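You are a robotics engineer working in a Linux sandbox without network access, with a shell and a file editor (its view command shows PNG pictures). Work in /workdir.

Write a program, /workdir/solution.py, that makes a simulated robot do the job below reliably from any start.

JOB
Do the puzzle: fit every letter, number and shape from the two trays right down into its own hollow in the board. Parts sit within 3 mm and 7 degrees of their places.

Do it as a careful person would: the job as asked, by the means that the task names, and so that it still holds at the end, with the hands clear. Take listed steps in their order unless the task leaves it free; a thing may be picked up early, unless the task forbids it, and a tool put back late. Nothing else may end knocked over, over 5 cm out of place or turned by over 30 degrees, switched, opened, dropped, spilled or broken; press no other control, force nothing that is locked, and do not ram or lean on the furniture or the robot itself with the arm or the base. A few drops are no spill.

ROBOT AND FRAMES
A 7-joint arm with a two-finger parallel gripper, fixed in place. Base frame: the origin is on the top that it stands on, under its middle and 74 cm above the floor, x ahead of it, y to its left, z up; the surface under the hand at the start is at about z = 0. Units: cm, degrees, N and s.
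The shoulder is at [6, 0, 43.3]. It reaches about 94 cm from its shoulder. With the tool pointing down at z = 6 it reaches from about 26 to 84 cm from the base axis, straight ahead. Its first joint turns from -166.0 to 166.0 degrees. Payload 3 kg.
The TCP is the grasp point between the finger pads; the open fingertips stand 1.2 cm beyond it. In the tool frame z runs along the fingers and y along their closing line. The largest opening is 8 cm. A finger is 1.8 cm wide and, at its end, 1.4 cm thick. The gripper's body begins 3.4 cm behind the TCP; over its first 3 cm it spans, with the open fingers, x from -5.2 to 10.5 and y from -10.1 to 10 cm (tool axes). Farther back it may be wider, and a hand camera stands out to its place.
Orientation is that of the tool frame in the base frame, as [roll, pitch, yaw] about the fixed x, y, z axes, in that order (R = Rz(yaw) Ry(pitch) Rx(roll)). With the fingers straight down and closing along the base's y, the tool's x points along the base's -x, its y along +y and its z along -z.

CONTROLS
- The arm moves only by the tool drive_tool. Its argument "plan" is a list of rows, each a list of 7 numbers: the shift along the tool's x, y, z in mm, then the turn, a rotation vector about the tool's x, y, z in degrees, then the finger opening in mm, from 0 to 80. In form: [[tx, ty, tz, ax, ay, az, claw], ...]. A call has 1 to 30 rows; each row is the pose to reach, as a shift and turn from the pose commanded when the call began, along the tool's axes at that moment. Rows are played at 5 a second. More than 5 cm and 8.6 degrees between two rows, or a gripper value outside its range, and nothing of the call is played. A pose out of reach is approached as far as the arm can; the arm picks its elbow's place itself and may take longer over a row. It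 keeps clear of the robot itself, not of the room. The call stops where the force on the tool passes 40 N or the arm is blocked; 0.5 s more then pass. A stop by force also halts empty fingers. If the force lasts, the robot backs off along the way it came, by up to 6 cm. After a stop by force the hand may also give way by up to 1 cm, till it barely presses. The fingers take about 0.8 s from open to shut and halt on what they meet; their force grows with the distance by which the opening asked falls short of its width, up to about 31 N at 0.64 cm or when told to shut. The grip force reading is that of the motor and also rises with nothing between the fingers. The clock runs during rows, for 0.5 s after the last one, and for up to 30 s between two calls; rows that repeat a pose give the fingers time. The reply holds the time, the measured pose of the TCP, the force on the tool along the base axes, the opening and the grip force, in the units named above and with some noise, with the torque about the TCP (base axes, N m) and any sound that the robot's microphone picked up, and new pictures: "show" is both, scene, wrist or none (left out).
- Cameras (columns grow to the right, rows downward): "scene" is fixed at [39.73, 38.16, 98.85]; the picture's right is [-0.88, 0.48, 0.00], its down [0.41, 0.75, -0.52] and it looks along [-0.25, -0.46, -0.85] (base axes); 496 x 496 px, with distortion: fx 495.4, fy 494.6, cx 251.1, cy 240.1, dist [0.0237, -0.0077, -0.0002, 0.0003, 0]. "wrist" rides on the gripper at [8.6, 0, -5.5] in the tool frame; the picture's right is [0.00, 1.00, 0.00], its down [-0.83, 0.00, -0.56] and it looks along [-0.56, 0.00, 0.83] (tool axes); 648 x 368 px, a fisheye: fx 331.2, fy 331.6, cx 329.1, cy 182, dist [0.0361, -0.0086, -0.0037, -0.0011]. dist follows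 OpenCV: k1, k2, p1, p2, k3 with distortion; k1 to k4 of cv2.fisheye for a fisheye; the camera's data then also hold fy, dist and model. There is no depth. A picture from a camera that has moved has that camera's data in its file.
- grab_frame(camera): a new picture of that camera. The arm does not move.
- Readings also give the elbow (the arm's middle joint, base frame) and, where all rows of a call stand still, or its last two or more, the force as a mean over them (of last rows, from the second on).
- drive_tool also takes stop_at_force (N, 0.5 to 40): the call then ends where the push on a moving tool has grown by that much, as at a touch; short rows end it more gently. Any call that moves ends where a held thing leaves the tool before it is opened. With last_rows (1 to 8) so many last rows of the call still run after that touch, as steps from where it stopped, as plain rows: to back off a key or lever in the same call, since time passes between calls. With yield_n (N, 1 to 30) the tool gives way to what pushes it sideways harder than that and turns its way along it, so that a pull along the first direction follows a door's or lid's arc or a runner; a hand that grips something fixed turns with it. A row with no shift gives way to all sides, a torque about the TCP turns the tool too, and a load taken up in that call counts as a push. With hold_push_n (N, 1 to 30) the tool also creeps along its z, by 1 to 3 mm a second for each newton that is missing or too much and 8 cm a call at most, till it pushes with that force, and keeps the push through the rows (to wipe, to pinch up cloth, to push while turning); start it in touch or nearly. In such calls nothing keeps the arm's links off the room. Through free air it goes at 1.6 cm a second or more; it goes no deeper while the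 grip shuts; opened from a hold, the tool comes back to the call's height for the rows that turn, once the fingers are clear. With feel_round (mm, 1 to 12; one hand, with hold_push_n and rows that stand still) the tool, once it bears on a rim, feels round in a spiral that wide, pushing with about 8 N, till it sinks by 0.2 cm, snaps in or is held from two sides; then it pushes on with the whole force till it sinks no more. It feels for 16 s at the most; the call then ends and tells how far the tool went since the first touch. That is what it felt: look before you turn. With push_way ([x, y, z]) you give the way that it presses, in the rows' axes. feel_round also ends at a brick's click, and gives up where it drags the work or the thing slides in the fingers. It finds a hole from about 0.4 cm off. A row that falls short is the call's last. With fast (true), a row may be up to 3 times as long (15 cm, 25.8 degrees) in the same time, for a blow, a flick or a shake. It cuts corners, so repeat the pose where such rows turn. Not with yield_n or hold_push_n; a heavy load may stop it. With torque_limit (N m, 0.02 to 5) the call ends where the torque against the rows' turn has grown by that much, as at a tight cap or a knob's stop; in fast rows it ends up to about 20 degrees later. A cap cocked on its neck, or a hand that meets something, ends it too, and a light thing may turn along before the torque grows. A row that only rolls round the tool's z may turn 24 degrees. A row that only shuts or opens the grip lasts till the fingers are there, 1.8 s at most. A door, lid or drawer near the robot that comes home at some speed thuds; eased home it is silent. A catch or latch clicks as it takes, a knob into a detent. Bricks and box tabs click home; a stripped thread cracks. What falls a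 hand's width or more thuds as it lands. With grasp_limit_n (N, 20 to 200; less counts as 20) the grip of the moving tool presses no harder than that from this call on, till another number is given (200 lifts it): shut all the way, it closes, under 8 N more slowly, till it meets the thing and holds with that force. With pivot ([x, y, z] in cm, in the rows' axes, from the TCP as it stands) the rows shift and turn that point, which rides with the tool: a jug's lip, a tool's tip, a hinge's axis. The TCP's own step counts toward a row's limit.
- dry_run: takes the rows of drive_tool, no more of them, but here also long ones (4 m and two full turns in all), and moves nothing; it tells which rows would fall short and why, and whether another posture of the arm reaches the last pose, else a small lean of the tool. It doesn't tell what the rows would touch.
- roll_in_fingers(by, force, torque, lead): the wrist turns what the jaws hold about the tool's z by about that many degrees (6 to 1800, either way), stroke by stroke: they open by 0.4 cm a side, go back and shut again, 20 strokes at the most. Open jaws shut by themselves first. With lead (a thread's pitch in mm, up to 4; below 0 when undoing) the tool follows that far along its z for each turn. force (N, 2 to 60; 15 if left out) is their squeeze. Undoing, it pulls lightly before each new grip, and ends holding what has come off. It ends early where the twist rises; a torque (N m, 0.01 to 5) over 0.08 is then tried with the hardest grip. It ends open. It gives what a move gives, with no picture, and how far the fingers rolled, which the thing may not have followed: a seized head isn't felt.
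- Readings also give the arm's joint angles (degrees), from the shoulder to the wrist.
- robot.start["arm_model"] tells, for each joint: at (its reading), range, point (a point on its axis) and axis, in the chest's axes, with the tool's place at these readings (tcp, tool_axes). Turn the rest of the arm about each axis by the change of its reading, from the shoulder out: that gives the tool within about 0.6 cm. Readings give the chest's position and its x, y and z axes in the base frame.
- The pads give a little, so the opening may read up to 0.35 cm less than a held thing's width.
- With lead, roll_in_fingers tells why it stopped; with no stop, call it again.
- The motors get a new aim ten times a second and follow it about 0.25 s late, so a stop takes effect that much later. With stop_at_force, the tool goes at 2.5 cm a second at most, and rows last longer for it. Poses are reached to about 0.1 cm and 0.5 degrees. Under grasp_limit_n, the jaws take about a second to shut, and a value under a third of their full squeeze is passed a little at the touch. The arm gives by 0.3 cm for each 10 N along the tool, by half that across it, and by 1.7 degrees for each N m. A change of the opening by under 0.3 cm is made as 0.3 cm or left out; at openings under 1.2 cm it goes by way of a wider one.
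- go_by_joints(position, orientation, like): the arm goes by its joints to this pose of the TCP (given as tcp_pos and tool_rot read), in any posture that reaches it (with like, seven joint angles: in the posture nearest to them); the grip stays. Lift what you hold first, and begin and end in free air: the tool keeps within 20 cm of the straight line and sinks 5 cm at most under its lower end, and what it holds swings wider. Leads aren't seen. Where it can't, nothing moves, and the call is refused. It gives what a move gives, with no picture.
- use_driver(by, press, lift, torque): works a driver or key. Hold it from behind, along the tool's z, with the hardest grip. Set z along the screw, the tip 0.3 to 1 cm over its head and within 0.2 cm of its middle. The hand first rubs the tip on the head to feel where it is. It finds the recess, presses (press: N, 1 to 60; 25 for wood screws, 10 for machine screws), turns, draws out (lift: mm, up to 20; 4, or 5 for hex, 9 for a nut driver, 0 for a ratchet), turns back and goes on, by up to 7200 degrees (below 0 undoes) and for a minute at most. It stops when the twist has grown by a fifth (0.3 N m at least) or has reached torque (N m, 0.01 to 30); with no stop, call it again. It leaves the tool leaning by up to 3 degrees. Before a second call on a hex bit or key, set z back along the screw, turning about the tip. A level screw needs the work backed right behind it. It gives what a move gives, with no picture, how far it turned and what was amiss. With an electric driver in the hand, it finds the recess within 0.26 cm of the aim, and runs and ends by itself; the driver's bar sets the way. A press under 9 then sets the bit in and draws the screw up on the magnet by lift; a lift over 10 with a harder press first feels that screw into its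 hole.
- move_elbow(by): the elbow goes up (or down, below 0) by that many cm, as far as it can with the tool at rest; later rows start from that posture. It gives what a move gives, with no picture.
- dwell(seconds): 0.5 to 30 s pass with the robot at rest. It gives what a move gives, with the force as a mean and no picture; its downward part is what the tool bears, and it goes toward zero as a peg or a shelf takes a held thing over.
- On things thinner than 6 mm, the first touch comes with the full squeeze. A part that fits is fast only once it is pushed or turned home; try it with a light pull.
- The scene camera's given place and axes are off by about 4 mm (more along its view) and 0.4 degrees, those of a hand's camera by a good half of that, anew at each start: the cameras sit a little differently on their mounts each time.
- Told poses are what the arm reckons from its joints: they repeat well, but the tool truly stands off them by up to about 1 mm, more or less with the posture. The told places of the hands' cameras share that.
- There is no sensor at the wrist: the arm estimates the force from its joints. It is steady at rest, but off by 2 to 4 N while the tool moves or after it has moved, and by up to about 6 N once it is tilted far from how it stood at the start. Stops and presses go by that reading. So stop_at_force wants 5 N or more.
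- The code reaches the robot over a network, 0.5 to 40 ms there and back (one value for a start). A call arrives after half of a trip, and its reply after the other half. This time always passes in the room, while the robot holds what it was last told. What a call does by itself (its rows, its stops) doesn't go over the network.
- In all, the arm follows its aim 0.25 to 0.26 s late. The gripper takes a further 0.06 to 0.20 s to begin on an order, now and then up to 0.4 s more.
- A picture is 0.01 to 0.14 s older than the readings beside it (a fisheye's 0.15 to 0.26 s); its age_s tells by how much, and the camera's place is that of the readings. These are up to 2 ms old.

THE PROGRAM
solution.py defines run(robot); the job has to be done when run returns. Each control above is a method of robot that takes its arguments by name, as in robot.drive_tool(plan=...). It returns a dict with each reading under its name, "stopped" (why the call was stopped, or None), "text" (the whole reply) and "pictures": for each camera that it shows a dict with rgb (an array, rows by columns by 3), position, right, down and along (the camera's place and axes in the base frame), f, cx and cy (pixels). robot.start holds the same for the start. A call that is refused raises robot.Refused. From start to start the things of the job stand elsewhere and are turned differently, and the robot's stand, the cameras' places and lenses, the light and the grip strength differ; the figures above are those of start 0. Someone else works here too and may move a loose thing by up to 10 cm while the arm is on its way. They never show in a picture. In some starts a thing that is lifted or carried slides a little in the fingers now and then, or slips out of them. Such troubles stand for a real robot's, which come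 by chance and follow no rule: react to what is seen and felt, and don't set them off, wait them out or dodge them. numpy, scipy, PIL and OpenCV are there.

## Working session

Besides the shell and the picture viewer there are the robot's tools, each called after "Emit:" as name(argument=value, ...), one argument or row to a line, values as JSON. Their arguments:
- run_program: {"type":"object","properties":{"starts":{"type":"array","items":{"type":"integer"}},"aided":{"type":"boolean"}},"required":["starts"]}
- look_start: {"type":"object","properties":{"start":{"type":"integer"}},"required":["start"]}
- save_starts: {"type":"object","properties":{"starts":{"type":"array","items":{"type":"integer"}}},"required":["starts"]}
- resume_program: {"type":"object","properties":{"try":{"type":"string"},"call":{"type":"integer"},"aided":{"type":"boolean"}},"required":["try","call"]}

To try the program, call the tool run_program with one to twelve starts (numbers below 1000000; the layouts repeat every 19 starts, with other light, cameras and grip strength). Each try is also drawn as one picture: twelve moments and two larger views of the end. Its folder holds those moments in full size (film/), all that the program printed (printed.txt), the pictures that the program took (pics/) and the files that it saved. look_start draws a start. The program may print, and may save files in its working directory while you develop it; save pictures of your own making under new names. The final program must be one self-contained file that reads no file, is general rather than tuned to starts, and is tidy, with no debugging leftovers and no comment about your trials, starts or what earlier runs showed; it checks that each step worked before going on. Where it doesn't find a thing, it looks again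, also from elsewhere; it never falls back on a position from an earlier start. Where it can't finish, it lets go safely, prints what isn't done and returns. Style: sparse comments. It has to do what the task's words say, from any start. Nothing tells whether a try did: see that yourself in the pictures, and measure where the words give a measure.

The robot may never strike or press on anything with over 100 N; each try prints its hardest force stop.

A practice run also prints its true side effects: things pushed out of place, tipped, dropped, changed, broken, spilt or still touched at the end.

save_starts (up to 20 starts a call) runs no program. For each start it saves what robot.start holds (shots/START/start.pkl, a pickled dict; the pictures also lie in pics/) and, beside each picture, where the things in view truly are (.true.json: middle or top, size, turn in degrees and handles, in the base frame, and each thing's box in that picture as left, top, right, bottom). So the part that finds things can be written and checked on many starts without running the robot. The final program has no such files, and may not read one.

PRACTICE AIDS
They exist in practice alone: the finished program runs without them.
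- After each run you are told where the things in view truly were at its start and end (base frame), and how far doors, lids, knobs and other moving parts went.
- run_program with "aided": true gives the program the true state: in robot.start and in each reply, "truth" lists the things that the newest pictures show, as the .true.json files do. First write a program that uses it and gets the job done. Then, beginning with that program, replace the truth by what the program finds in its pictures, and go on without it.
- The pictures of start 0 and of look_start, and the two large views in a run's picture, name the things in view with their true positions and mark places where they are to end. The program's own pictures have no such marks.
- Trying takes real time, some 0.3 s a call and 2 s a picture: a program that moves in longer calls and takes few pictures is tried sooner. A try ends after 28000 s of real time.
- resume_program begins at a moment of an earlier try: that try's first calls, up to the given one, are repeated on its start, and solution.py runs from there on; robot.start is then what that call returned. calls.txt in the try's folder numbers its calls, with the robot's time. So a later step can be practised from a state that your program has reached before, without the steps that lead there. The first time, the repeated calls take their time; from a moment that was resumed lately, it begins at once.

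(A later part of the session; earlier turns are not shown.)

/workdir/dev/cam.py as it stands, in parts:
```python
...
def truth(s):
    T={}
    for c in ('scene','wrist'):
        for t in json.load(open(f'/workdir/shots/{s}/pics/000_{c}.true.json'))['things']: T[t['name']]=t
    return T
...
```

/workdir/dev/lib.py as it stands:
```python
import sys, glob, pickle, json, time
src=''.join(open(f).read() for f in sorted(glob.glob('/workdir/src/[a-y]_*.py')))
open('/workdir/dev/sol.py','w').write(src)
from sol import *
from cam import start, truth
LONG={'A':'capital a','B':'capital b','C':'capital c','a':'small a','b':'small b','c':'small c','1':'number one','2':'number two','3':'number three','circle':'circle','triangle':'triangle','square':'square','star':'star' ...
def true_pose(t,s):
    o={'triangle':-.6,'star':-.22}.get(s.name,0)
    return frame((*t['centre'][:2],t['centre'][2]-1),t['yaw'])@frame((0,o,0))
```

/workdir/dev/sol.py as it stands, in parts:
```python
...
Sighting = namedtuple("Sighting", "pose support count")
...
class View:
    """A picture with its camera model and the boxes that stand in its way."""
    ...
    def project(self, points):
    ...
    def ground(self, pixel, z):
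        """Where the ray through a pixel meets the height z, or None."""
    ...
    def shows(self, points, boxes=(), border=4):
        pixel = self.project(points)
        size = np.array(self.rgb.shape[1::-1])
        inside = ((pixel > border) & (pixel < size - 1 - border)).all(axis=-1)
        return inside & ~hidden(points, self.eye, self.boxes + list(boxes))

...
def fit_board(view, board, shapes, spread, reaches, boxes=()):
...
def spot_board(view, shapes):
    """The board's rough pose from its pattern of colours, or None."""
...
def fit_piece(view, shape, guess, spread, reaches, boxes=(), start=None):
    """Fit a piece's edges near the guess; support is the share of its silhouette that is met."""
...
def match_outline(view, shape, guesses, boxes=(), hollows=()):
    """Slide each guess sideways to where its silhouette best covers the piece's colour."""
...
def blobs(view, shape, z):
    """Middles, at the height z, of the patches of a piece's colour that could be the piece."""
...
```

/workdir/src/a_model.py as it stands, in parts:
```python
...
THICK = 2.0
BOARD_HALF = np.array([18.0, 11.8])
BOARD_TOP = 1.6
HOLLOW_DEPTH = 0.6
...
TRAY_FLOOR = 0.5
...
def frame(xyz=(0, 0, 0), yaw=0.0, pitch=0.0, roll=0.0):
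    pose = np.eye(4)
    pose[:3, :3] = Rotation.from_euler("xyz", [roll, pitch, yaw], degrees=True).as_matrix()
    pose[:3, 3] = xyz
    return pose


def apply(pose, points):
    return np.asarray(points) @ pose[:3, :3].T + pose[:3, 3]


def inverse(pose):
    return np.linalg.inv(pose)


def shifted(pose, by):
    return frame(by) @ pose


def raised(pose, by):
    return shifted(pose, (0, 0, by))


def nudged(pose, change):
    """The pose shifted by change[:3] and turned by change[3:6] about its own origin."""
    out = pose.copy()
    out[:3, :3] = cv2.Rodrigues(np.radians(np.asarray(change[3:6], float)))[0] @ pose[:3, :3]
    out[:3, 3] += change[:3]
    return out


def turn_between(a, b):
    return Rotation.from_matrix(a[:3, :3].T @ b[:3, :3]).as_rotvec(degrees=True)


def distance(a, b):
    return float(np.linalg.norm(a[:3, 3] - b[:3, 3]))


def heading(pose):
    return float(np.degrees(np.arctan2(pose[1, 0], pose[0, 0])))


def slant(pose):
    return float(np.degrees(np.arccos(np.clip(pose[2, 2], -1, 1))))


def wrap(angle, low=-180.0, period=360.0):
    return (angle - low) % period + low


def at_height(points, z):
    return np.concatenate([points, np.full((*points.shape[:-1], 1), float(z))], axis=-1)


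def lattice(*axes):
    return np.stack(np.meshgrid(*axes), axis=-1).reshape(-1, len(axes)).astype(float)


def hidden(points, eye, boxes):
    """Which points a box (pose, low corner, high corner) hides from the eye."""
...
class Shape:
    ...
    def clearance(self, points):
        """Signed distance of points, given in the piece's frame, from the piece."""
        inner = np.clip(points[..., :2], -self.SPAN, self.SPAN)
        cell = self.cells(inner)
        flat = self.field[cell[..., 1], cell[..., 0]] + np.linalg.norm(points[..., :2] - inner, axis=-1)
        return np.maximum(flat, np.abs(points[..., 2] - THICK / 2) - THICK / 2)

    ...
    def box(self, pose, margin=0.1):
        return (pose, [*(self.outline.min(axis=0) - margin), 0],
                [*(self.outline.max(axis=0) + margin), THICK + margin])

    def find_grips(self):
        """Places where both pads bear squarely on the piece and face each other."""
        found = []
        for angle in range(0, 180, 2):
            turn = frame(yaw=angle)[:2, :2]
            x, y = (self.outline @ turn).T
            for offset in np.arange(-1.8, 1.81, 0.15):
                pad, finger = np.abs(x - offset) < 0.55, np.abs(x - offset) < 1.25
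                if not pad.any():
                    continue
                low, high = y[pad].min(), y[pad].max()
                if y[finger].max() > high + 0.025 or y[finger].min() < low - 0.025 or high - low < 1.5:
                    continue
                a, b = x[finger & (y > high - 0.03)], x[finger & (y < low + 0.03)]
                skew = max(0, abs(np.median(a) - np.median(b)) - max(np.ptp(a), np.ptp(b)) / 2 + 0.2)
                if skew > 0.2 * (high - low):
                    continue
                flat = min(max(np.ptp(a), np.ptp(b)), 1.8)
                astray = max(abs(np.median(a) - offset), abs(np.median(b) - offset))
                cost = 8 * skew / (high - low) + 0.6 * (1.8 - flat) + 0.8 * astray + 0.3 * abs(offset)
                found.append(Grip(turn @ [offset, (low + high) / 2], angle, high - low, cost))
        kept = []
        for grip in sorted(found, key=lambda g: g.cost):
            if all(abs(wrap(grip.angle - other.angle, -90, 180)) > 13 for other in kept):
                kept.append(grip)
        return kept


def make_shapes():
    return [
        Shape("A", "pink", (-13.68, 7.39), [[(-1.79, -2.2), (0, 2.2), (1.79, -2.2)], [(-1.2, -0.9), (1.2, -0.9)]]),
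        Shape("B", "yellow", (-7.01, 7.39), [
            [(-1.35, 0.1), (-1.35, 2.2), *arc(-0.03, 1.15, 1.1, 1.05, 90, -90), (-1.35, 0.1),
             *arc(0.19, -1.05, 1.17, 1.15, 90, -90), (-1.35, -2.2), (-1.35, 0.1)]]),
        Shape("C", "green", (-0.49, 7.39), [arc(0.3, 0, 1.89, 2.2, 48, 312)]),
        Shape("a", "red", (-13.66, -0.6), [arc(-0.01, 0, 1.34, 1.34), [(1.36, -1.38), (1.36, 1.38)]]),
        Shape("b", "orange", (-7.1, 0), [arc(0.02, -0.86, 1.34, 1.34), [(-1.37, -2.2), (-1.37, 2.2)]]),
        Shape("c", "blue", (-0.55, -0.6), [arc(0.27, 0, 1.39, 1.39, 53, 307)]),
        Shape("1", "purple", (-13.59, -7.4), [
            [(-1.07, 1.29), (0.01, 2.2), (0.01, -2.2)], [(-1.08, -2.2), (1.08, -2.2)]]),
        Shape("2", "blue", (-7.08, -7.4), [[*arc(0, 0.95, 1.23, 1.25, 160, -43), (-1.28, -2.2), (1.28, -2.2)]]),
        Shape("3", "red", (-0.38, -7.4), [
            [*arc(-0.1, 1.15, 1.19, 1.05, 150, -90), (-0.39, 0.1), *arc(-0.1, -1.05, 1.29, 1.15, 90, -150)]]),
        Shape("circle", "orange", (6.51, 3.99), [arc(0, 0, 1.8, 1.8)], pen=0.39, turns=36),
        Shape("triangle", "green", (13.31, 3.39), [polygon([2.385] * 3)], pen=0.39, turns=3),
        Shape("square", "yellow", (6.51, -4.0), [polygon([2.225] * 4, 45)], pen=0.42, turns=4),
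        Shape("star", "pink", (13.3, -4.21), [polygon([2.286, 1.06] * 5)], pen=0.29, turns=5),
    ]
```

View /workdir/dev/t.png

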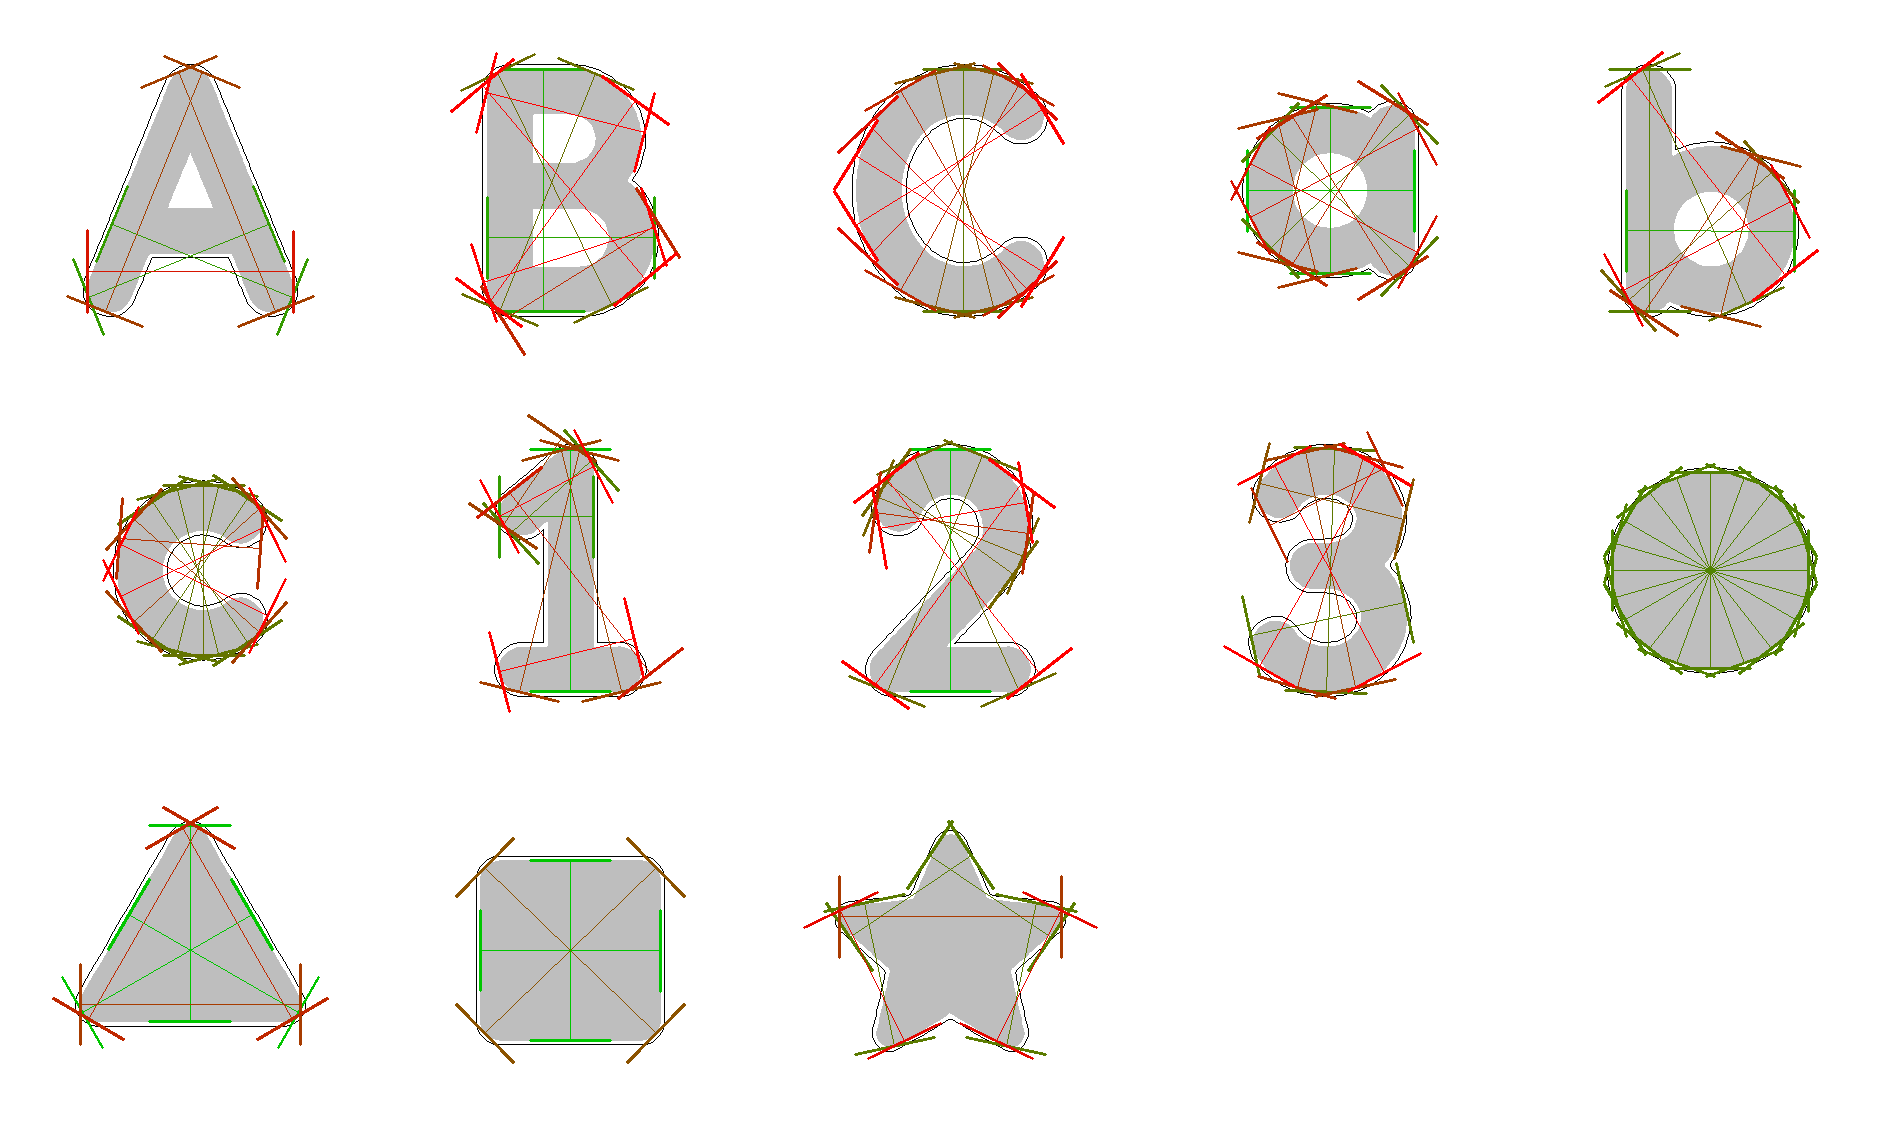

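```bash
cd /workdir/src; python3 - <<'E'
s=open('a_model.py').read()
s=s.replace("""                cost = 8 * skew / (high - low) + 0.6 * (1.8 - flat) + 0.8 * astray + 0.3 * abs(offset)
""","""                cost = (8 * skew / (high - low) + 0.6 * (1.8 - flat) + 4 * max(0, 0.65 - flat)
                        + 0.8 * astray + 0.3 * abs(offset))
""")
s=s.replace("""        kept = []
        for grip in sorted(found, key=lambda g: g.cost):
            if all(abs(wrap(grip.angle - other.angle, -90, 180)) > 13 for other in kept):
""","""        kept, period = [], 360 / np.lcm(2, self.turns)
        for grip in sorted(found, key=lambda g: g.cost):
            if grip.cost < 3 and all(abs(wrap(grip.angle - g.angle, -period / 2, period)) > 11 for g in kept):
""")
s=s.replace("turns=36","turns=24")
s=s.replace("""    def find_grips(self):""","""    def alike(self, pose):
        \"\"\"The poses that look the same as this one.\"\"\"
        return [pose @ frame(yaw=360 * k / self.turns) for k in range(self.turns)]

    def find_grips(self):""")
open('a_model.py','w').write(s)
E
cat > c_arm.py <<'E'


# ---------------------------------------------------------------- the arm

SHOULDER = np.array([6.0, 0.0, 43.3])
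PLATE = (np.eye(4), (-20, -12.6, 7.3), (15.1, 22.6, 10))
COLUMN = (np.eye(4), (-8, -7, 10), (13, 7, 50))
FLIP = np.diag([-1.0, 1.0, -1.0, 1.0])
OPEN = 8.0
HAND = np.vstack([
    lattice([-2.1, 2.1], np.linspace(-10.1, 10.1, 17), [-3.4]),
    lattice([-2.6, 2.6], np.linspace(-10.1, 10.1, 9), [-6.4, -9.4]),
    lattice([-5.2, -3.9, -2.6], [-2.1, -0.7, 0.7, 2.1], [-5.0, -8.8]),
    [(x, y, z) for x, z in ((7.2, -6.3), (9.4, -5), (10.5, -6.7), (8.4, -8.3), (5, -8)) for y in (-1.4, 0, 1.4)],
])


class Setback(Exception):
    """A step did not work out; the job looks again and goes on."""


def tool_frame(xyz, yaw, lean=0.0, roll=0.0):
    """Fingers down and the camera behind them along the yaw; a lean lifts the camera."""
    return frame(xyz, yaw, lean, roll) @ FLIP


def tool_angles(pose):
    roll, lean, yaw = Rotation.from_matrix((pose @ FLIP)[:3, :3]).as_euler("xyz", degrees=True)
    return yaw, lean, roll


def bearing(xyz):
    return float(np.degrees(np.arctan2(xyz[1], xyz[0] - SHOULDER[0])))


def twist(pose):
    """The tool's yaw against the arm's, which the last joint has to supply."""
    return wrap(tool_angles(pose)[0] - bearing(pose[:3, 3]), -135)


def finger_points(opening):
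    one = lattice(np.linspace(-0.9, 0.9, 5), [0, 0.7, 1.4], [1.2, 0.4, -0.4, -1.2, -2.2])
    one[:, 1] = opening / 2 + one[:, 1] * (1 + 0.35 * np.maximum(0, -0.4 - one[:, 2]))
    return np.vstack([one, one * [1, -1, 1]])


def finger_boxes(pose, opening):
    inner = opening / 2 + 0.12
    boxes = []
    for side in (pose, pose @ frame(yaw=180)):
        boxes.append((side, (-1.05, inner, -0.9), (1.05, inner + 1.5, 1.3)))
        boxes.append((side, (-1.3, inner + 0.2, -3.6), (1.3, inner + 2.9, -0.7)))
    return boxes


def stand_clearance(pose):
    points = apply(pose, HAND)
    plate = np.linalg.norm(points - np.clip(points, PLATE[1], PLATE[2]), axis=1)
    column = np.hypot(points[:, 0] - SHOULDER[0], points[:, 1]) - np.interp(points[:, 2], [14, 24, 32], [7, 6, 10])
    return min(plate.min(), column.min())


def stretch(pose):
    """The distance from shoulder to wrist, which the arm can vary from 20 to 71."""
    way = apply(pose, [0, 0, -20.7]) - SHOULDER
    along = way @ pose[:3, 2]
    return float(np.hypot(along, np.linalg.norm(way - along * pose[:3, 2]) - 8.8))


def strain(pose):
    """How awkward a tool pose is for the arm; infinite where it cannot be taken."""
    clear, length, turn = stand_clearance(pose), stretch(pose), twist(pose)
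    if clear < 0.1 or not 20.5 < length < 70.5 or not -112 < turn < 195:
        return np.inf
    return 0.8 * max(0, 2 - clear) + 0.3 * max(0, 26 - length, length - 66) + 0.5 * (turn / 90) ** 2


def route(start, goal, cruise):
    """Waypoints at or above the cruising height that swing out round the robot's stand."""
    a, b = (np.array([*p[:2, 3], max(p[2, 3], cruise), twist(p), *tool_angles(p)[1:]]) for p in (start, goal))
    count = int(max(np.linalg.norm(b[:3] - a[:3]) / 7, np.abs(b[3:] - a[3:]).max() / 25)) + 1
    poses = [raised(start, a[2] - start[2, 3])]
    for share in np.arange(1, count) / count:
        *xyz, turn, lean, roll = a + (b - a) * share
        way = bearing(xyz)
        pose = tool_frame(xyz, way + turn, lean, roll)
        while stand_clearance(pose) < 2.5 or stretch(pose) < 24:
            pose = shifted(pose, frame(yaw=way)[:3, 0])
        poses.append(pose)
    return poses + [raised(goal, b[2] - goal[2, 3]), goal]


def split(start, poses, step):
    rows = []
    for pose in poses:
        turn = turn_between(start, pose)
        count = int(max(distance(start, pose) / step, np.linalg.norm(turn) / 8)) + 1
        change = np.array([*(pose - start)[:3, 3], *(start[:3, :3] @ turn)])
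        rows += [nudged(start, change * k / count) for k in range(1, count + 1)]
        start = pose
    return rows


class Arm:
    def __init__(self, robot):
        self.robot = robot
        self.claw = OPEN
        self.holding = False
        self.read(robot.start)

    def read(self, reply):
        roll, pitch, yaw = reply["tool_rot"]
        self.reply = reply
        self.pose = frame(reply["tcp_pos"], yaw, pitch, roll)
        self.opening = reply["gripper_width"]

    def rows(self, poses):
        return [[*(10 * apply(inverse(self.pose), pose[:3, 3])).tolist(), *turn_between(self.pose, pose).tolist(),
                 10.0 * self.claw] for pose in poses]

    def play(self, rows, **options):
        """Play short steps; True when they ran through."""
        for first in range(0, len(rows), 20):
            self.read(self.robot.drive_tool(plan=self.rows(rows[first:first + 20]), **options))
            if self.holding and self.opening < 0.6:
                self.holding = False
                raise Setback("it slipped out of the fingers")
            if self.reply["stopped"]:
                return False
        return True

    def move(self, poses, step=3.5, stop_at_force=None):
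        options = {"stop_at_force": stop_at_force} if stop_at_force else {}
        if not self.play(split(self.pose, poses, step) + [poses[-1]], **options):
            raise Setback(f"a move was {self.reply['stopped']}")
        if 0.3 < distance(self.pose, poses[-1]) < 3:
            self.play(split(self.pose, poses[-1:], step), **options)
        if distance(self.pose, poses[-1]) > 0.6:
            raise Setback("a pose was out of reach")

    def travel(self, goal, cruise=6.3):
        self.move(route(self.pose, goal, cruise))

    def can_follow(self, poses):
        try:
            return "fall short" not in self.robot.dry_run(plan=self.rows(poses[-30:]))["text"]
        except self.robot.Refused:
            return False

    def set_claw(self, opening):
        self.claw = float(np.clip(opening, 0, OPEN))
        self.holding = False
        self.play([self.pose] * 3)

    def picture(self, camera):
        return self.robot.grab_frame(camera=camera)["pictures"][camera]
E
cat > d_job.py <<'E'


# ---------------------------------------------------------------- the job

BITE = 1.15
LIFT = 2.5
LEANS = (0, 10, 20, 30, 38, 45)
ROOM_BEHIND_BOARD = 28.0
LOOSE = (1.0, 1.0, 0.5, 6, 6, 15)
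LEVEL = (1.0, 1.0, 0.04, 0.2, 0.2, 15)
IN_HAND = (0.4, 0.4, 0.12, 2.5, 2.5, 8)

Plan = namedtuple("Plan", "cost pick hold width seat")


def hold_of(grip, flip, lean):
    """The piece's pose in the tool's frame."""
    t = np.radians(lean)
    tcp = (0.2 * min(1, lean / 20), 0, 1.2 * np.cos(t) + 0.9 * np.sin(t))
    return inverse(frame((*grip.middle, THICK - BITE), grip.angle + flip) @ tool_frame(tcp, 0, lean))


def stand_off(tool):
    """The pose from which the camera has a clear view of the place under the tool."""
    return shifted(tool, apply(frame(yaw=tool_angles(tool)[0]), (4.5, 0, 3.5)))


class Job:
    def __init__(self, robot):
        self.robot = robot
        self.arm = Arm(robot)
        self.shapes = make_shapes()
        self.mount = np.eye(4)
        self.board = None
        self.room = None
        self.lying = {}
        self.seated = set()
        self.tray_places = {}

    # ---- what is where

    def look(self):
        boxes = [PLATE, COLUMN, *finger_boxes(self.arm.pose, self.arm.opening)]
        return View(self.arm.picture("wrist"), self.mount, boxes)

    def look_at(self, point, span, swing=0, lean=25):
        """A view of a point from about that far, from the least awkward pose."""
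        options = []
        for turn, more, back in lattice([0, -25, 25, -50, 50], [0, -12, 12, -25], [0, 4, -4, 8, -8, -14]):
            yaw = bearing(point) + swing + turn
            pose = tool_frame((0, 0, 0), yaw, lean + more)
            aim = point + back * frame(yaw=bearing(point))[:3, 0]
            pose[:3, 3] = aim - apply(pose, np.array([8.6, 0, -5.5]) + span * np.array([-0.56, 0, 0.83]))
            pose[2, 3] = max(pose[2, 3], 7)
            options.append((self.effort(pose) + abs(turn) / 40 + abs(more) / 20 + abs(back) / 4, pose))
        for cost, pose in sorted(options, key=lambda option: option[0])[:8]:
            if np.isfinite(cost) and self.arm.can_follow(route(self.arm.pose, pose, 6.3)):
                self.arm.travel(pose)
                return self.look()
        raise Setback("a place could not be looked at")

    def empty_hollows(self):
        return [shape for shape in self.shapes if shape not in self.seated]

    def piece_boxes(self, but=None):
        return [shape.box(pose) for shape, pose in self.lying.items() if shape is not but]

    def rough_board(self):
        yield spot_board(View(self.arm.picture("scene"), boxes=[PLATE, COLUMN]), self.shapes)
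        for way in (0, -45, 45, -85, 85):
            yield spot_board(self.look_at(apply(frame(yaw=way), (36, 0, 0)), 36), self.shapes)

    def find_board(self):
        for rough in self.rough_board():
            if rough is None:
                continue
            self.room = self.room if self.room is not None else inverse(rough)
            view = self.look_at(rough[:3, 3], 29, lean=30)
            rough = spot_board(view, self.shapes)
            if rough is None:
                continue
            seen = fit_board(view, rough, self.empty_hollows(), (1, 1, 0.3, 0.3, 0.3, 3), (9, 6, 4, 2, 2))
            if seen.support > 0.4 or len(self.seated) > 11:
                self.board = seen.pose
                return view
        raise Setback("the board was not found")

    def calibrate(self):
        views = [self.find_board()]
        for span, swing, lean in ((20, -55, 25), (19, 0, 5), (20, 55, 25)):
            views.append(self.look_at(self.board[:3, 3], span, swing, lean))
        mount, seen = calibrate(views, frame((*self.board[:2, 3], BOARD_TOP), heading(self.board)), self.shapes)
        LOG("calibrate", mount[:3, 3], turn_between(np.eye(4), mount), seen.pose[:3, 3], heading(seen.pose), seen[1:])
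        if seen.support < 0.6:
            raise Setback("the views of the board do not agree")
        self.mount, self.board = mount, seen.pose

    def track_board(self, view, boxes=(), reaches=(8, 4, 2, 2), spread=(0.3, 0.3, 0.05, 0.1, 0.1, 0.5)):
        """Refit the board to the empty hollows in view; False when they are not where expected."""
        level = frame(self.board[:3, 3], heading(self.board))
        seen = fit_board(view, level, self.empty_hollows(), spread, reaches, self.piece_boxes() + list(boxes))
        LOG("  board", seen.pose[:3, 3] - self.board[:3, 3], heading(seen.pose) - heading(self.board), seen[1:])
        if seen.support < 0.55 or seen.count < 40:
            return False
        self.board = seen.pose
        return True

    def over_board(self, point, margin=0.0):
        return (np.abs(apply(inverse(self.board), point)[:2]) < BOARD_HALF + margin).all()

    def settle(self, view, shape, guess, reaches):
        """Fit a loose piece, and level it if it rests flat on one of the known heights."""
        boxes = [other.box(pose, -0.1) for other, pose in self.lying.items() if other is not shape]
        free = fit_piece(view, shape, guess, LOOSE, reaches, boxes)
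        if free.support < 0.5 or 6 < slant(free.pose):
            return free
        on_board = self.over_board(free.pose[:3, 3])
        floors = (BOARD_TOP, BOARD_TOP - HOLLOW_DEPTH) if on_board else (TRAY_FLOOR, 0.0)
        z = min(floors, key=lambda floor: abs(floor - free.pose[2, 3]))
        level = fit_piece(view, shape, frame((*free.pose[:2, 3], z), heading(free.pose)), LEVEL, (3, 2), boxes)
        return level if level.support > free.support - 0.08 else free

    def in_view(self, view, shape, pose):
        return view.shows(apply(pose, at_height(shape.outline[::4], THICK))).mean() > 0.7

    def search_view(self, view, shape, taken):
        floors = [apply(self.board @ other.home, at_height(other.rim_loop, HOLLOW_DEPTH))
                  for other in self.empty_hollows() if other.colour == shape.colour]
        best = Sighting(None, 0.0, 0)
        for point in blobs(view, shape, TRAY_FLOOR + THICK / 2):
            if any(np.hypot(*(point - other)[:2]) < 1.6 for other in taken):
                continue
            z = BOARD_TOP if self.over_board(point) else TRAY_FLOOR
            point = view.ground(view.project(point), z + THICK / 2)
            guesses = [frame((*point[:2], z), yaw) for yaw in np.arange(0, 360 / shape.turns, 6)]
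            cover, guess = match_outline(view, shape, guesses, hollows=floors)[0]
            if cover > 0.35 and self.in_view(view, shape, guess):
                seen = self.settle(view, shape, guess, (8, 5, 3, 2))
                LOG("    blob", shape.name, point, cover, seen[1:])
                best = max(best, seen, key=lambda s: s.support)
        return best

    def note_pieces(self, view):
        """Update the loose pieces from a view, and return those that it shows."""
        shown = {}
        for shape in self.empty_hollows():
            if shape in self.lying and self.in_view(view, shape, self.lying[shape]):
                seen = self.settle(view, shape, self.lying[shape], (7, 4, 2))
                if seen.support > 0.75:
                    shown[shape] = seen.pose
        for shape in self.empty_hollows():
            if shape not in shown:
                taken = [apply(pose, (0, 0, THICK / 2)) for other, pose in {**self.lying, **shown}.items()
                         if other.colour == shape.colour and (other in shown or other in self.seated)]
                seen = self.search_view(view, shape, taken)
                if seen.support > 0.65:
                    shown[shape] = seen.pose
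        self.lying.update(shown)
        for shape, pose in shown.items():
            if abs(pose[2, 3] - TRAY_FLOOR) < 0.2 and slant(pose) < 2:
                self.tray_places.setdefault(shape, pose[:2, 3].copy())
        return shown

    def survey(self, wanted, first=()):
        """Look over the trays, then farther afield, until the wanted pieces are all found."""
        places = [(-33, 0), (33, 0), (0, 0), (-33, 9), (-33, -9), (33, -9), (33, 9), (12, 18), (-12, 18),
                  (-50, 0), (50, 0), (-15, -18), (15, -18)]
        for point in [*first, *(apply(self.board, (*place, 0)) for place in places)]:
            if all(shape in self.lying for shape in wanted):
                return
            try:
                self.note_pieces(self.look_at(np.array([*point[:2], BOARD_TOP]), 27, lean=20))
            except Setback as trouble:
                print(f"while searching, {trouble}")

    # ---- planning

    def effort(self, tool):
        """The arm's strain, plus a price for leaning toward whatever stands behind the table."""
        if self.room is None:
            return strain(tool)
        reach = apply(self.room @ tool, [(0, 0, -29), (0, 6, -5), (0, -6, -5), (6, 0, -6)])[:, 1].max() + 4.5
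        return strain(tool) + max(0, reach - ROOM_BEHIND_BOARD) ** 2 / 3 + (np.inf if reach > ROOM_BEHIND_BOARD + 4 else 0)

    def leeway(self, points, but):
        """The least distance of points from the other pieces."""
        return min([shape.clearance(apply(inverse(pose), points)).min() for shape, pose in self.lying.items()
                    if shape is not but and np.linalg.norm(points - pose[:3, 3], axis=1).min() < 5] + [2.0])

    def station_cost(self, shape, tool, opening):
        """The price of taking or leaving a piece with the tool at this pose."""
        cost = self.effort(tool)
        if np.isfinite(cost):
            cost = max(cost, self.effort(raised(tool, LIFT)), self.effort(stand_off(tool)))
        if not np.isfinite(cost) or apply(tool, HAND)[:, 2].min() < BOARD_TOP + 0.3:
            return np.inf
        leeway = self.leeway(apply(tool, np.vstack([finger_points(opening), HAND])), shape)
        if leeway < 0.08:
            return np.inf
        blind = hidden(apply(tool, [(0, 0, 1)]), apply(stand_off(tool), (8.6, 0, -5.5)), [PLATE])[0]
        return cost + 3 * max(0, 0.6 - leeway) + 3 * blind

    def stations(self, shape, poses, hold, opening):
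        options = [(self.station_cost(shape, pose @ inverse(hold), opening), pose) for pose in poses]
        return sorted((option for option in options if np.isfinite(option[0])), key=lambda option: option[0])[:3]

    def reachable(self, tool):
        return self.arm.can_follow(route(self.arm.pose, stand_off(tool), 6.3) + [raised(tool, LIFT), tool])

    def plan(self, shape):
        """The best grip that suits both ends; failing that, one that at least takes the piece."""
        plans = []
        for grip in shape.grips:
            for flip, lean in lattice([0] if shape.turns % 2 == 0 else [0, 180], LEANS):
                hold = hold_of(grip, flip, lean)
                picks = self.stations(shape, shape.alike(self.lying[shape]), hold, grip.width + 1.0)
                seats = picks and self.stations(shape, shape.alike(self.board @ shape.home), hold, grip.width + 0.6)
                for pick_cost, pick in picks:
                    cost = grip.cost + abs(lean - 20) / 25 + pick_cost
                    plans += [Plan(cost + more, pick, hold, grip.width, seat) for more, seat in [*seats, (7, None)]]
        tried = {}
        for plan in sorted(plans, key=lambda plan: plan.cost):
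            for pose in (plan.seat, plan.pick):
                if pose is not None:
                    tool = pose @ inverse(plan.hold)
                    if tool.tobytes() not in tried:
                        tried[tool.tobytes()] = self.reachable(tool)
                    if not tried[tool.tobytes()]:
                        break
            else:
                LOG("plan", shape.name, plan.cost, plan.width, tool_angles(tool)[:2], plan.seat is not None and
                    tool_angles(plan.seat @ inverse(plan.hold))[0], "dry runs", len(tried))
                return plan
            if len(tried) > 60:
                break
        raise Setback("no grip reaches it")

    # ---- handling

    def approach(self, shape):
        """Stand off the piece with a plan that a fresh look confirms."""
        for _ in range(4):
            if shape not in self.lying:
                self.survey([shape])
            if shape not in self.lying:
                raise Setback("it was not found")
            plan = self.plan(shape)
            self.arm.claw = OPEN
            self.arm.travel(stand_off(plan.pick @ inverse(plan.hold)))
            view = self.look()
            if shape not in self.note_pieces(view):
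                self.survey([shape], [self.lying.pop(shape)[:3, 3]])
                continue
            pick = min(shape.alike(self.lying[shape]), key=lambda p: np.linalg.norm(turn_between(p, plan.pick)))
            LOG("  seen", pick[:3, 3], heading(pick), slant(pick), "moved", pick[:3, 3] - plan.pick[:3, 3])
            if (distance(pick, plan.pick) < 1.0 and np.linalg.norm(turn_between(pick, plan.pick)) < 10
                    and np.isfinite(self.station_cost(shape, pick @ inverse(plan.hold), plan.width + 0.9))):
                return plan._replace(pick=pick)
        raise Setback("it does not lie where it was seen")

    def take(self, shape, plan):
        """Grip and lift the piece; returns its pose in the tool's frame."""
        arm, tool = self.arm, plan.pick @ inverse(plan.hold)
        arm.claw = plan.width + 1.0
        arm.move([raised(tool, LIFT)])
        arm.play(split(arm.pose, [raised(tool, 0.6), tool], 0.5), stop_at_force=7)
        if distance(arm.pose, tool) > 0.45:
            raise Setback("the fingers met something on the way down")
        hold = inverse(arm.pose) @ plan.pick
        hold[1, 3] = plan.hold[1, 3]
        arm.set_claw(0)
        LOG("  grip", arm.opening - plan.width, "off", arm.pose[:3, 3] - tool[:3, 3])
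        if not -0.5 < arm.opening - plan.width < 0.25:
            arm.set_claw(plan.width + 1.0)
            raise Setback("the grip missed")
        arm.holding = True
        del self.lying[shape]
        arm.move([raised(tool, LIFT), raised(tool, LIFT), stand_off(tool)], step=1.5)
        return hold

    def see_held(self, view, shape, hold):
        """Measure how the piece sits in the fingers now."""
        guess = self.arm.pose @ hold
        seen = fit_piece(view, shape, guess, IN_HAND, (7, 4, 2, 2))
        if seen.support < 0.8:
            axis = self.arm.pose[:3, 1]
            guesses = [nudged(guess, [0, 0, drop, *(axis * pitch + [0, 0, yaw])])
                       for drop, pitch, yaw in lattice([0, -0.5], np.arange(-30, 31, 10), [0, -8, 8])]
            for _, start in match_outline(view, shape, guesses)[:3]:
                again = fit_piece(view, shape, start, LOOSE, (9, 6, 4, 2, 2))
                seen = max(seen, again, key=lambda s: s.support)
        LOG("  held", seen.pose[:3, 3] - guess[:3, 3], guess[:3, :3] @ turn_between(guess, seen.pose), seen[1:])
        if seen.support < 0.5:
            raise Setback("it cannot be made out in the fingers")
        return inverse(self.arm.pose) @ seen.pose

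    def seat_pose(self, shape, near):
        level = frame(self.board[:3, 3], heading(self.board))
        return min(shape.alike(level @ shape.home), key=lambda pose: np.linalg.norm(turn_between(pose, near)))

    def fit_in(self, shape, plan):
        """Carry the held piece to its hollow and lower it to the floor; False if it has to be gripped anew."""
        arm = self.arm
        arm.travel(stand_off(plan.seat @ inverse(self.hold)))
        view = self.look()
        self.hold = self.see_held(view, shape, self.hold)
        if not self.track_board(view, [shape.box(arm.pose @ self.hold)]):
            raise Setback("the hollow is not where it was")
        for attempt in range(5):
            goal = self.seat_pose(shape, plan.seat) @ inverse(self.hold)
            if attempt == 0:
                arm.move([raised(goal, LIFT), raised(goal, LIFT)], step=1.5)
            arm.move([raised(goal, HOLLOW_DEPTH + 0.7)], step=0.7)
            view = self.look()
            self.hold = self.see_held(view, shape, self.hold)
            self.track_board(view, [shape.box(arm.pose @ self.hold)], (3, 2), (0.05, 0.05, 0.03, 0.1, 0.1, 0.1))
            goal = self.seat_pose(shape, plan.seat) @ inverse(self.hold)
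            for height in (0.4, 0.2):
                arm.play([raised(goal, HOLLOW_DEPTH + height)] * 2)
                LOG("  hover", arm.pose[:3, 3] - goal[:3, 3], goal[:3, :3] @ turn_between(goal, arm.pose))
            arm.play([raised(goal, height) for height in np.arange(HOLLOW_DEPTH + 0.1, -0.25, -0.1)], stop_at_force=7)
            short = arm.pose[2, 3] - goal[2, 3]
            LOG("  push", attempt, arm.pose[:3, 3] - goal[:3, 3], arm.reply["force"], bool(arm.reply["stopped"]))
            if short < 0.25:
                return True
        return False

    def let_go(self, shape):
        """Open, draw back and note where the piece now lies."""
        arm = self.arm
        self.lying[shape] = arm.pose @ self.hold
        tool = arm.pose
        arm.set_claw(arm.opening + 0.75)
        arm.move([raised(tool, LIFT)], step=1.0)
        arm.claw = OPEN
        arm.move([stand_off(tool)])
        return self.look()

    def check_seat(self, view, shape):
        """Whether the piece lies on the floor of its hollow."""
        seat = self.seat_pose(shape, self.lying.get(shape, np.eye(4)))
        seen = fit_piece(view, shape, seat, (0.2, 0.2, 0.4, 4, 4, 4), (6, 3, 2, 2))
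        off = seen.pose[:3, 3] - seat[:3, 3]
        LOG("  check", shape.name, off, turn_between(seat, seen.pose), seen[1:])
        good = seen.support > 0.6 and np.hypot(*off[:2]) < 0.25 and abs(off[2]) < 0.25 and slant(seen.pose) < 4
        if good:
            self.seated.add(shape)
            self.lying[shape] = seat
        else:
            self.seated.discard(shape)
        return good

    def do_piece(self, shape):
        plan = self.approach(shape)
        if plan.seat is None:
            raise Setback("needs a new grip")
        self.hold = self.take(shape, plan)
        self.fit_in(shape, plan)
        if not self.check_seat(self.let_go(shape), shape):
            raise Setback("it is not down in its hollow")

    def recover(self, shape):
        arm = self.arm
        if arm.holding:
            arm.play(split(arm.pose, [raised(arm.pose, -4)], 0.3), stop_at_force=7)
            self.let_go(shape)
        arm.play(split(arm.pose, [raised(arm.pose, 2.5)], 1))
        if shape not in self.lying:
            arm.claw = OPEN
            self.survey([shape], [arm.pose[:3, 3]])

    def solve(self):
        self.calibrate()
        self.survey(self.shapes)
        order = sorted(self.shapes, key=lambda shape: shape.home[1, 3])
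        for _ in range(3):
            for shape in order:
                for _ in range(2):
                    if shape in self.seated:
                        break
                    try:
                        self.do_piece(shape)
                    except Setback as trouble:
                        print(f"{shape.name}: {trouble}")
                        self.recover(shape)
        view = self.look_at(self.board[:3, 3], 27)
        for shape in self.shapes:
            self.check_seat(view, shape)


def run(robot):
    job = Job(robot)
    job.solve()
    print("not done:", [shape.name for shape in job.empty_hollows()])
E
cat > e_log.py <<'E'


def LOG(*items):
    def show(v):
        if isinstance(v, (tuple, list, np.ndarray)):
            return "[" + " ".join(show(x) for x in v) + "]"
        return f"{v:.2f}" if isinstance(v, (float, np.floating)) else str(v)
    print(*map(show, items))
E
cat > z_record.py <<'E'


import pickle, time
_run = run


class Recorder:
    def __init__(self, robot):
        self.robot, self.start, self.Refused, self.calls = robot, robot.start, robot.Refused, []

    def __getattr__(self, name):
        def call(**kw):
            try:
                reply = getattr(self.robot, name)(**kw)
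            except self.Refused as e:
                print("REFUSED", name, e)
                self.calls.append((name, kw, None))
                raise
            self.calls.append((name, kw, reply))
            if name == "dry_run" and "fall short" in reply["text"]:
                print("   dry:", reply["text"][:130])
            if "hear" in reply["text"] or "sound" in reply["text"]:
                print("   SOUND", [l for l in reply["text"].split("\n") if "hear" in l or "sound" in l])
            return reply
        return call


def run(robot):
    rec = Recorder(robot)
    t = time.process_time()
    try:
        _run(rec)
    finally:
        print("cpu", round(time.process_time() - t))
        pickle.dump((rec.start, rec.calls), open("rec.pkl", "wb"))
E
cat > ../build.sh <<'E'
#!/bin/bash
cat /workdir/src/[a-z]_*.py > /workdir/solution.py; python3 -m py_compile /workdir/solution.py && rm -rf /workdir/__pycache__
E
chmod +x ../build.sh; ../build.sh; cd ../dev; cat > t.py <<'E'
from lib import *
import sol
class Fake:
    Refused=ValueError
    def __init__(s,d): s.start=d
    def dry_run(s,plan): return {'text':'ok'}
job=Job(Fake(start(0)))
sol.LOG=lambda *a:None
for s in range(19):
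    T=truth(s); job.arm=Arm(Fake(start(s))); b=T['puzzle board']; job.board=frame((*b['centre'][:2],1.6),b['yaw']); job.room=inverse(job.board)
    job.lying={h:true_pose(T[LONG[h.name]+' piece'],h) for h in job.shapes}; job.seated=set(); out=[]; t=time.time()
    for h in sorted(job.shapes,key=lambda h:h.home[1,3]):
        try:
            p=job.plan(h); out.append(f"{h.name[:2]}:{p.cost:.1f}/{tool_angles(p.pick@inverse(p.hold))[1]:.0f}"+('' if p.seat is not None else 'RE'))
        except Setback: out.append(h.name[:2]+':NONE')
        job.lying[h]=job.board@h.home
    print(s,' '.join(out),round(time.time()-t))
E
python3 t.py
```

```text
0 1:3.4/20 2:2.2/30 3:0.9/20 st:0.8/20 sq:0.2/20 a:1.4/20 c:2.2/30 b:0.9/20 tr:0.1/20 ci:1.2/30 A:0.8/20 B:0.5/20 C:1.4/10 1
1 1:0.9/20 2:4.4/20 3:2.7/38 st:1.8/45 sq:0.8/38 a:0.4/20 c:2.4/20 b:0.9/20 tr:0.4/20 ci:0.6/20 A:3.1/30 B:1.2/20 C:1.9/20 1
2 1:0.7/20 2:0.6/20 3:1.5/20 st:0.8/20 sq:0.1/20 a:0.4/20 c:1.5/20 b:0.6/20 tr:0.1/20 ci:0.6/20 A:0.8/20 B:1.0/20 C:1.5/20 1
3 1:0.7/20 2:0.5/10 3:2.1/20 st:0.8/20 sq:0.1/20 a:0.4/20 c:1.4/20 b:0.6/20 tr:0.1/20 ci:0.6/20 A:1.6/30 B:1.0/20 C:1.6/20 1
4 1:1.1/20 2:2.1/0 3:1.1/20 st:1.1/20 sq:0.1/20 a:0.4/20 c:1.4/20 b:0.8/20 tr:0.5/20 ci:0.6/20 A:1.7/30 B:1.0/20 C:2.1/20 1
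5 1:1.9/20 2:6.4/20 3:3.2/45 st:1.8/38 sq:0.8/38 a:1.1/10 c:1.9/30 b:1.8/10 tr:0.2/20 ci:0.6/20 A:0.9/20 B:0.9/20 C:1.8/20 1
6 1:1.2/10 2:0.5/10 3:1.5/20 st:1.2/30 sq:0.3/20 a:0.4/20 c:1.4/20 b:0.6/20 tr:0.1/20 ci:0.6/20 A:1.0/20 B:1.0/20 C:1.8/20 1
7 1:0.7/20 2:0.5/10 3:1.2/20 st:0.8/20 sq:0.0/20 a:0.4/20 c:1.4/20 b:0.5/20 tr:0.1/20 ci:0.6/20 A:1.2/30 B:1.0/20 C:1.5/20 2
8 1:1.2/20 2:3.8/10 3:3.8/30 st:1.7/38 sq:0.6/30 a:0.4/20 c:1.5/20 b:0.8/20 tr:0.3/20 ci:0.6/20 A:1.7/30 B:1.0/20 C:1.9/20 1
9 1:3.1/30 2:1.9/30 3:0.9/20 st:0.8/20 sq:0.2/20 a:0.1/20 c:2.1/30 b:0.8/20 tr:0.1/20 ci:1.2/30 A:0.8/20 B:0.5/20 C:1.5/10 1
10 1:1.2/10 2:0.5/10 3:1.8/30 st:1.2/30 sq:0.4/20 a:0.4/20 c:1.4/20 b:0.6/20 tr:0.1/20 ci:0.6/20 A:1.0/20 B:0.9/20 C:2.0/20 1
11 1:1.1/20 2:3.3/0 3:0.9/20 st:1.3/20 sq:0.1/20 a:0.4/20 c:1.4/20 b:1.0/10 tr:0.6/20 ci:0.6/20 A:1.8/30 B:1.2/20 C:1.0/20 1
12 1:1.1/20 2:2.1/0 3:2.1/20 st:1.4/20 sq:0.1/20 a:0.4/20 c:1.4/20 b:1.0/10 tr:0.6/20 ci:0.6/20 A:2.2/30 B:1.2/20 C:2.1/20 1
13 1:0.7/20 2:0.5/10 3:1.4/20 st:0.8/20 sq:0.0/20 a:0.4/20 c:1.4/20 b:0.6/20 tr:0.1/20 ci:0.6/20 A:0.9/20 B:1.0/20 C:1.5/20 1
14 1:0.7/20 2:1.6/20 3:1.6/20 st:0.8/20 sq:0.0/20 a:0.3/20 c:1.5/20 b:0.6/20 tr:0.1/20 ci:0.6/20 A:0.8/20 B:0.9/20 C:1.5/20 2
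15 1:0.7/20 2:0.5/10 3:1.2/20 st:0.8/20 sq:0.0/20 a:0.4/20 c:1.4/20 b:0.5/20 tr:0.1/20 ci:0.6/20 A:0.8/20 B:1.0/20 C:1.5/20 1
16 1:0.8/20 2:0.5/10 3:1.5/20 st:1.1/20 sq:0.2/20 a:0.4/20 c:1.4/20 b:0.6/20 tr:0.1/20 ci:0.6/20 A:2.5/30 B:1.0/20 C:1.8/20 1
17 1:0.8/20 2:0.5/10 3:1.3/20 st:0.8/20 sq:0.0/20 a:0.4/20 c:1.4/20 b:0.6/20 tr:0.1/20 ci:0.6/20 A:0.8/20 B:1.0/20 C:1.2/20 1
18 1:1.2/10 2:0.5/10 3:1.6/20 st:1.2/30 sq:0.3/20 a:0.4/20 c:1.4/20 b:0.6/20 tr:0.1/20 ci:0.6/20 A:1.4/30 B:1.1/20 C:1.8/20 1
```

```bash
cd /workdir; ls; ls src dev runs; wc -l src/*; cat build.sh
```

```text
build.sh
dev
pics
runs
shots
solution.py
src
start0
dev:
base.py
cam.py
col.pkl
col.py
fit.pkl
fitshapes.py
lib.py
scenes0.png
scenes1.png
sol.py
t.png
t.py
t2.png
wrists0.png
wrists1.png

runs:
002_start4
003_start2
004_start2

src:
a_model.py
b_vision.py
c_arm.py
d_job.py
e_log.py
z_record.py
  231 src/a_model.py
  297 src/b_vision.py
  156 src/c_arm.py
  394 src/d_job.py
    8 src/e_log.py
   35 src/z_record.py
 1121 total
#!/bin/bash
cat /workdir/src/[a-z]_*.py > /workdir/solution.py; python3 -m py_compile /workdir/solution.py && rm -rf /workdir/__pycache__
```

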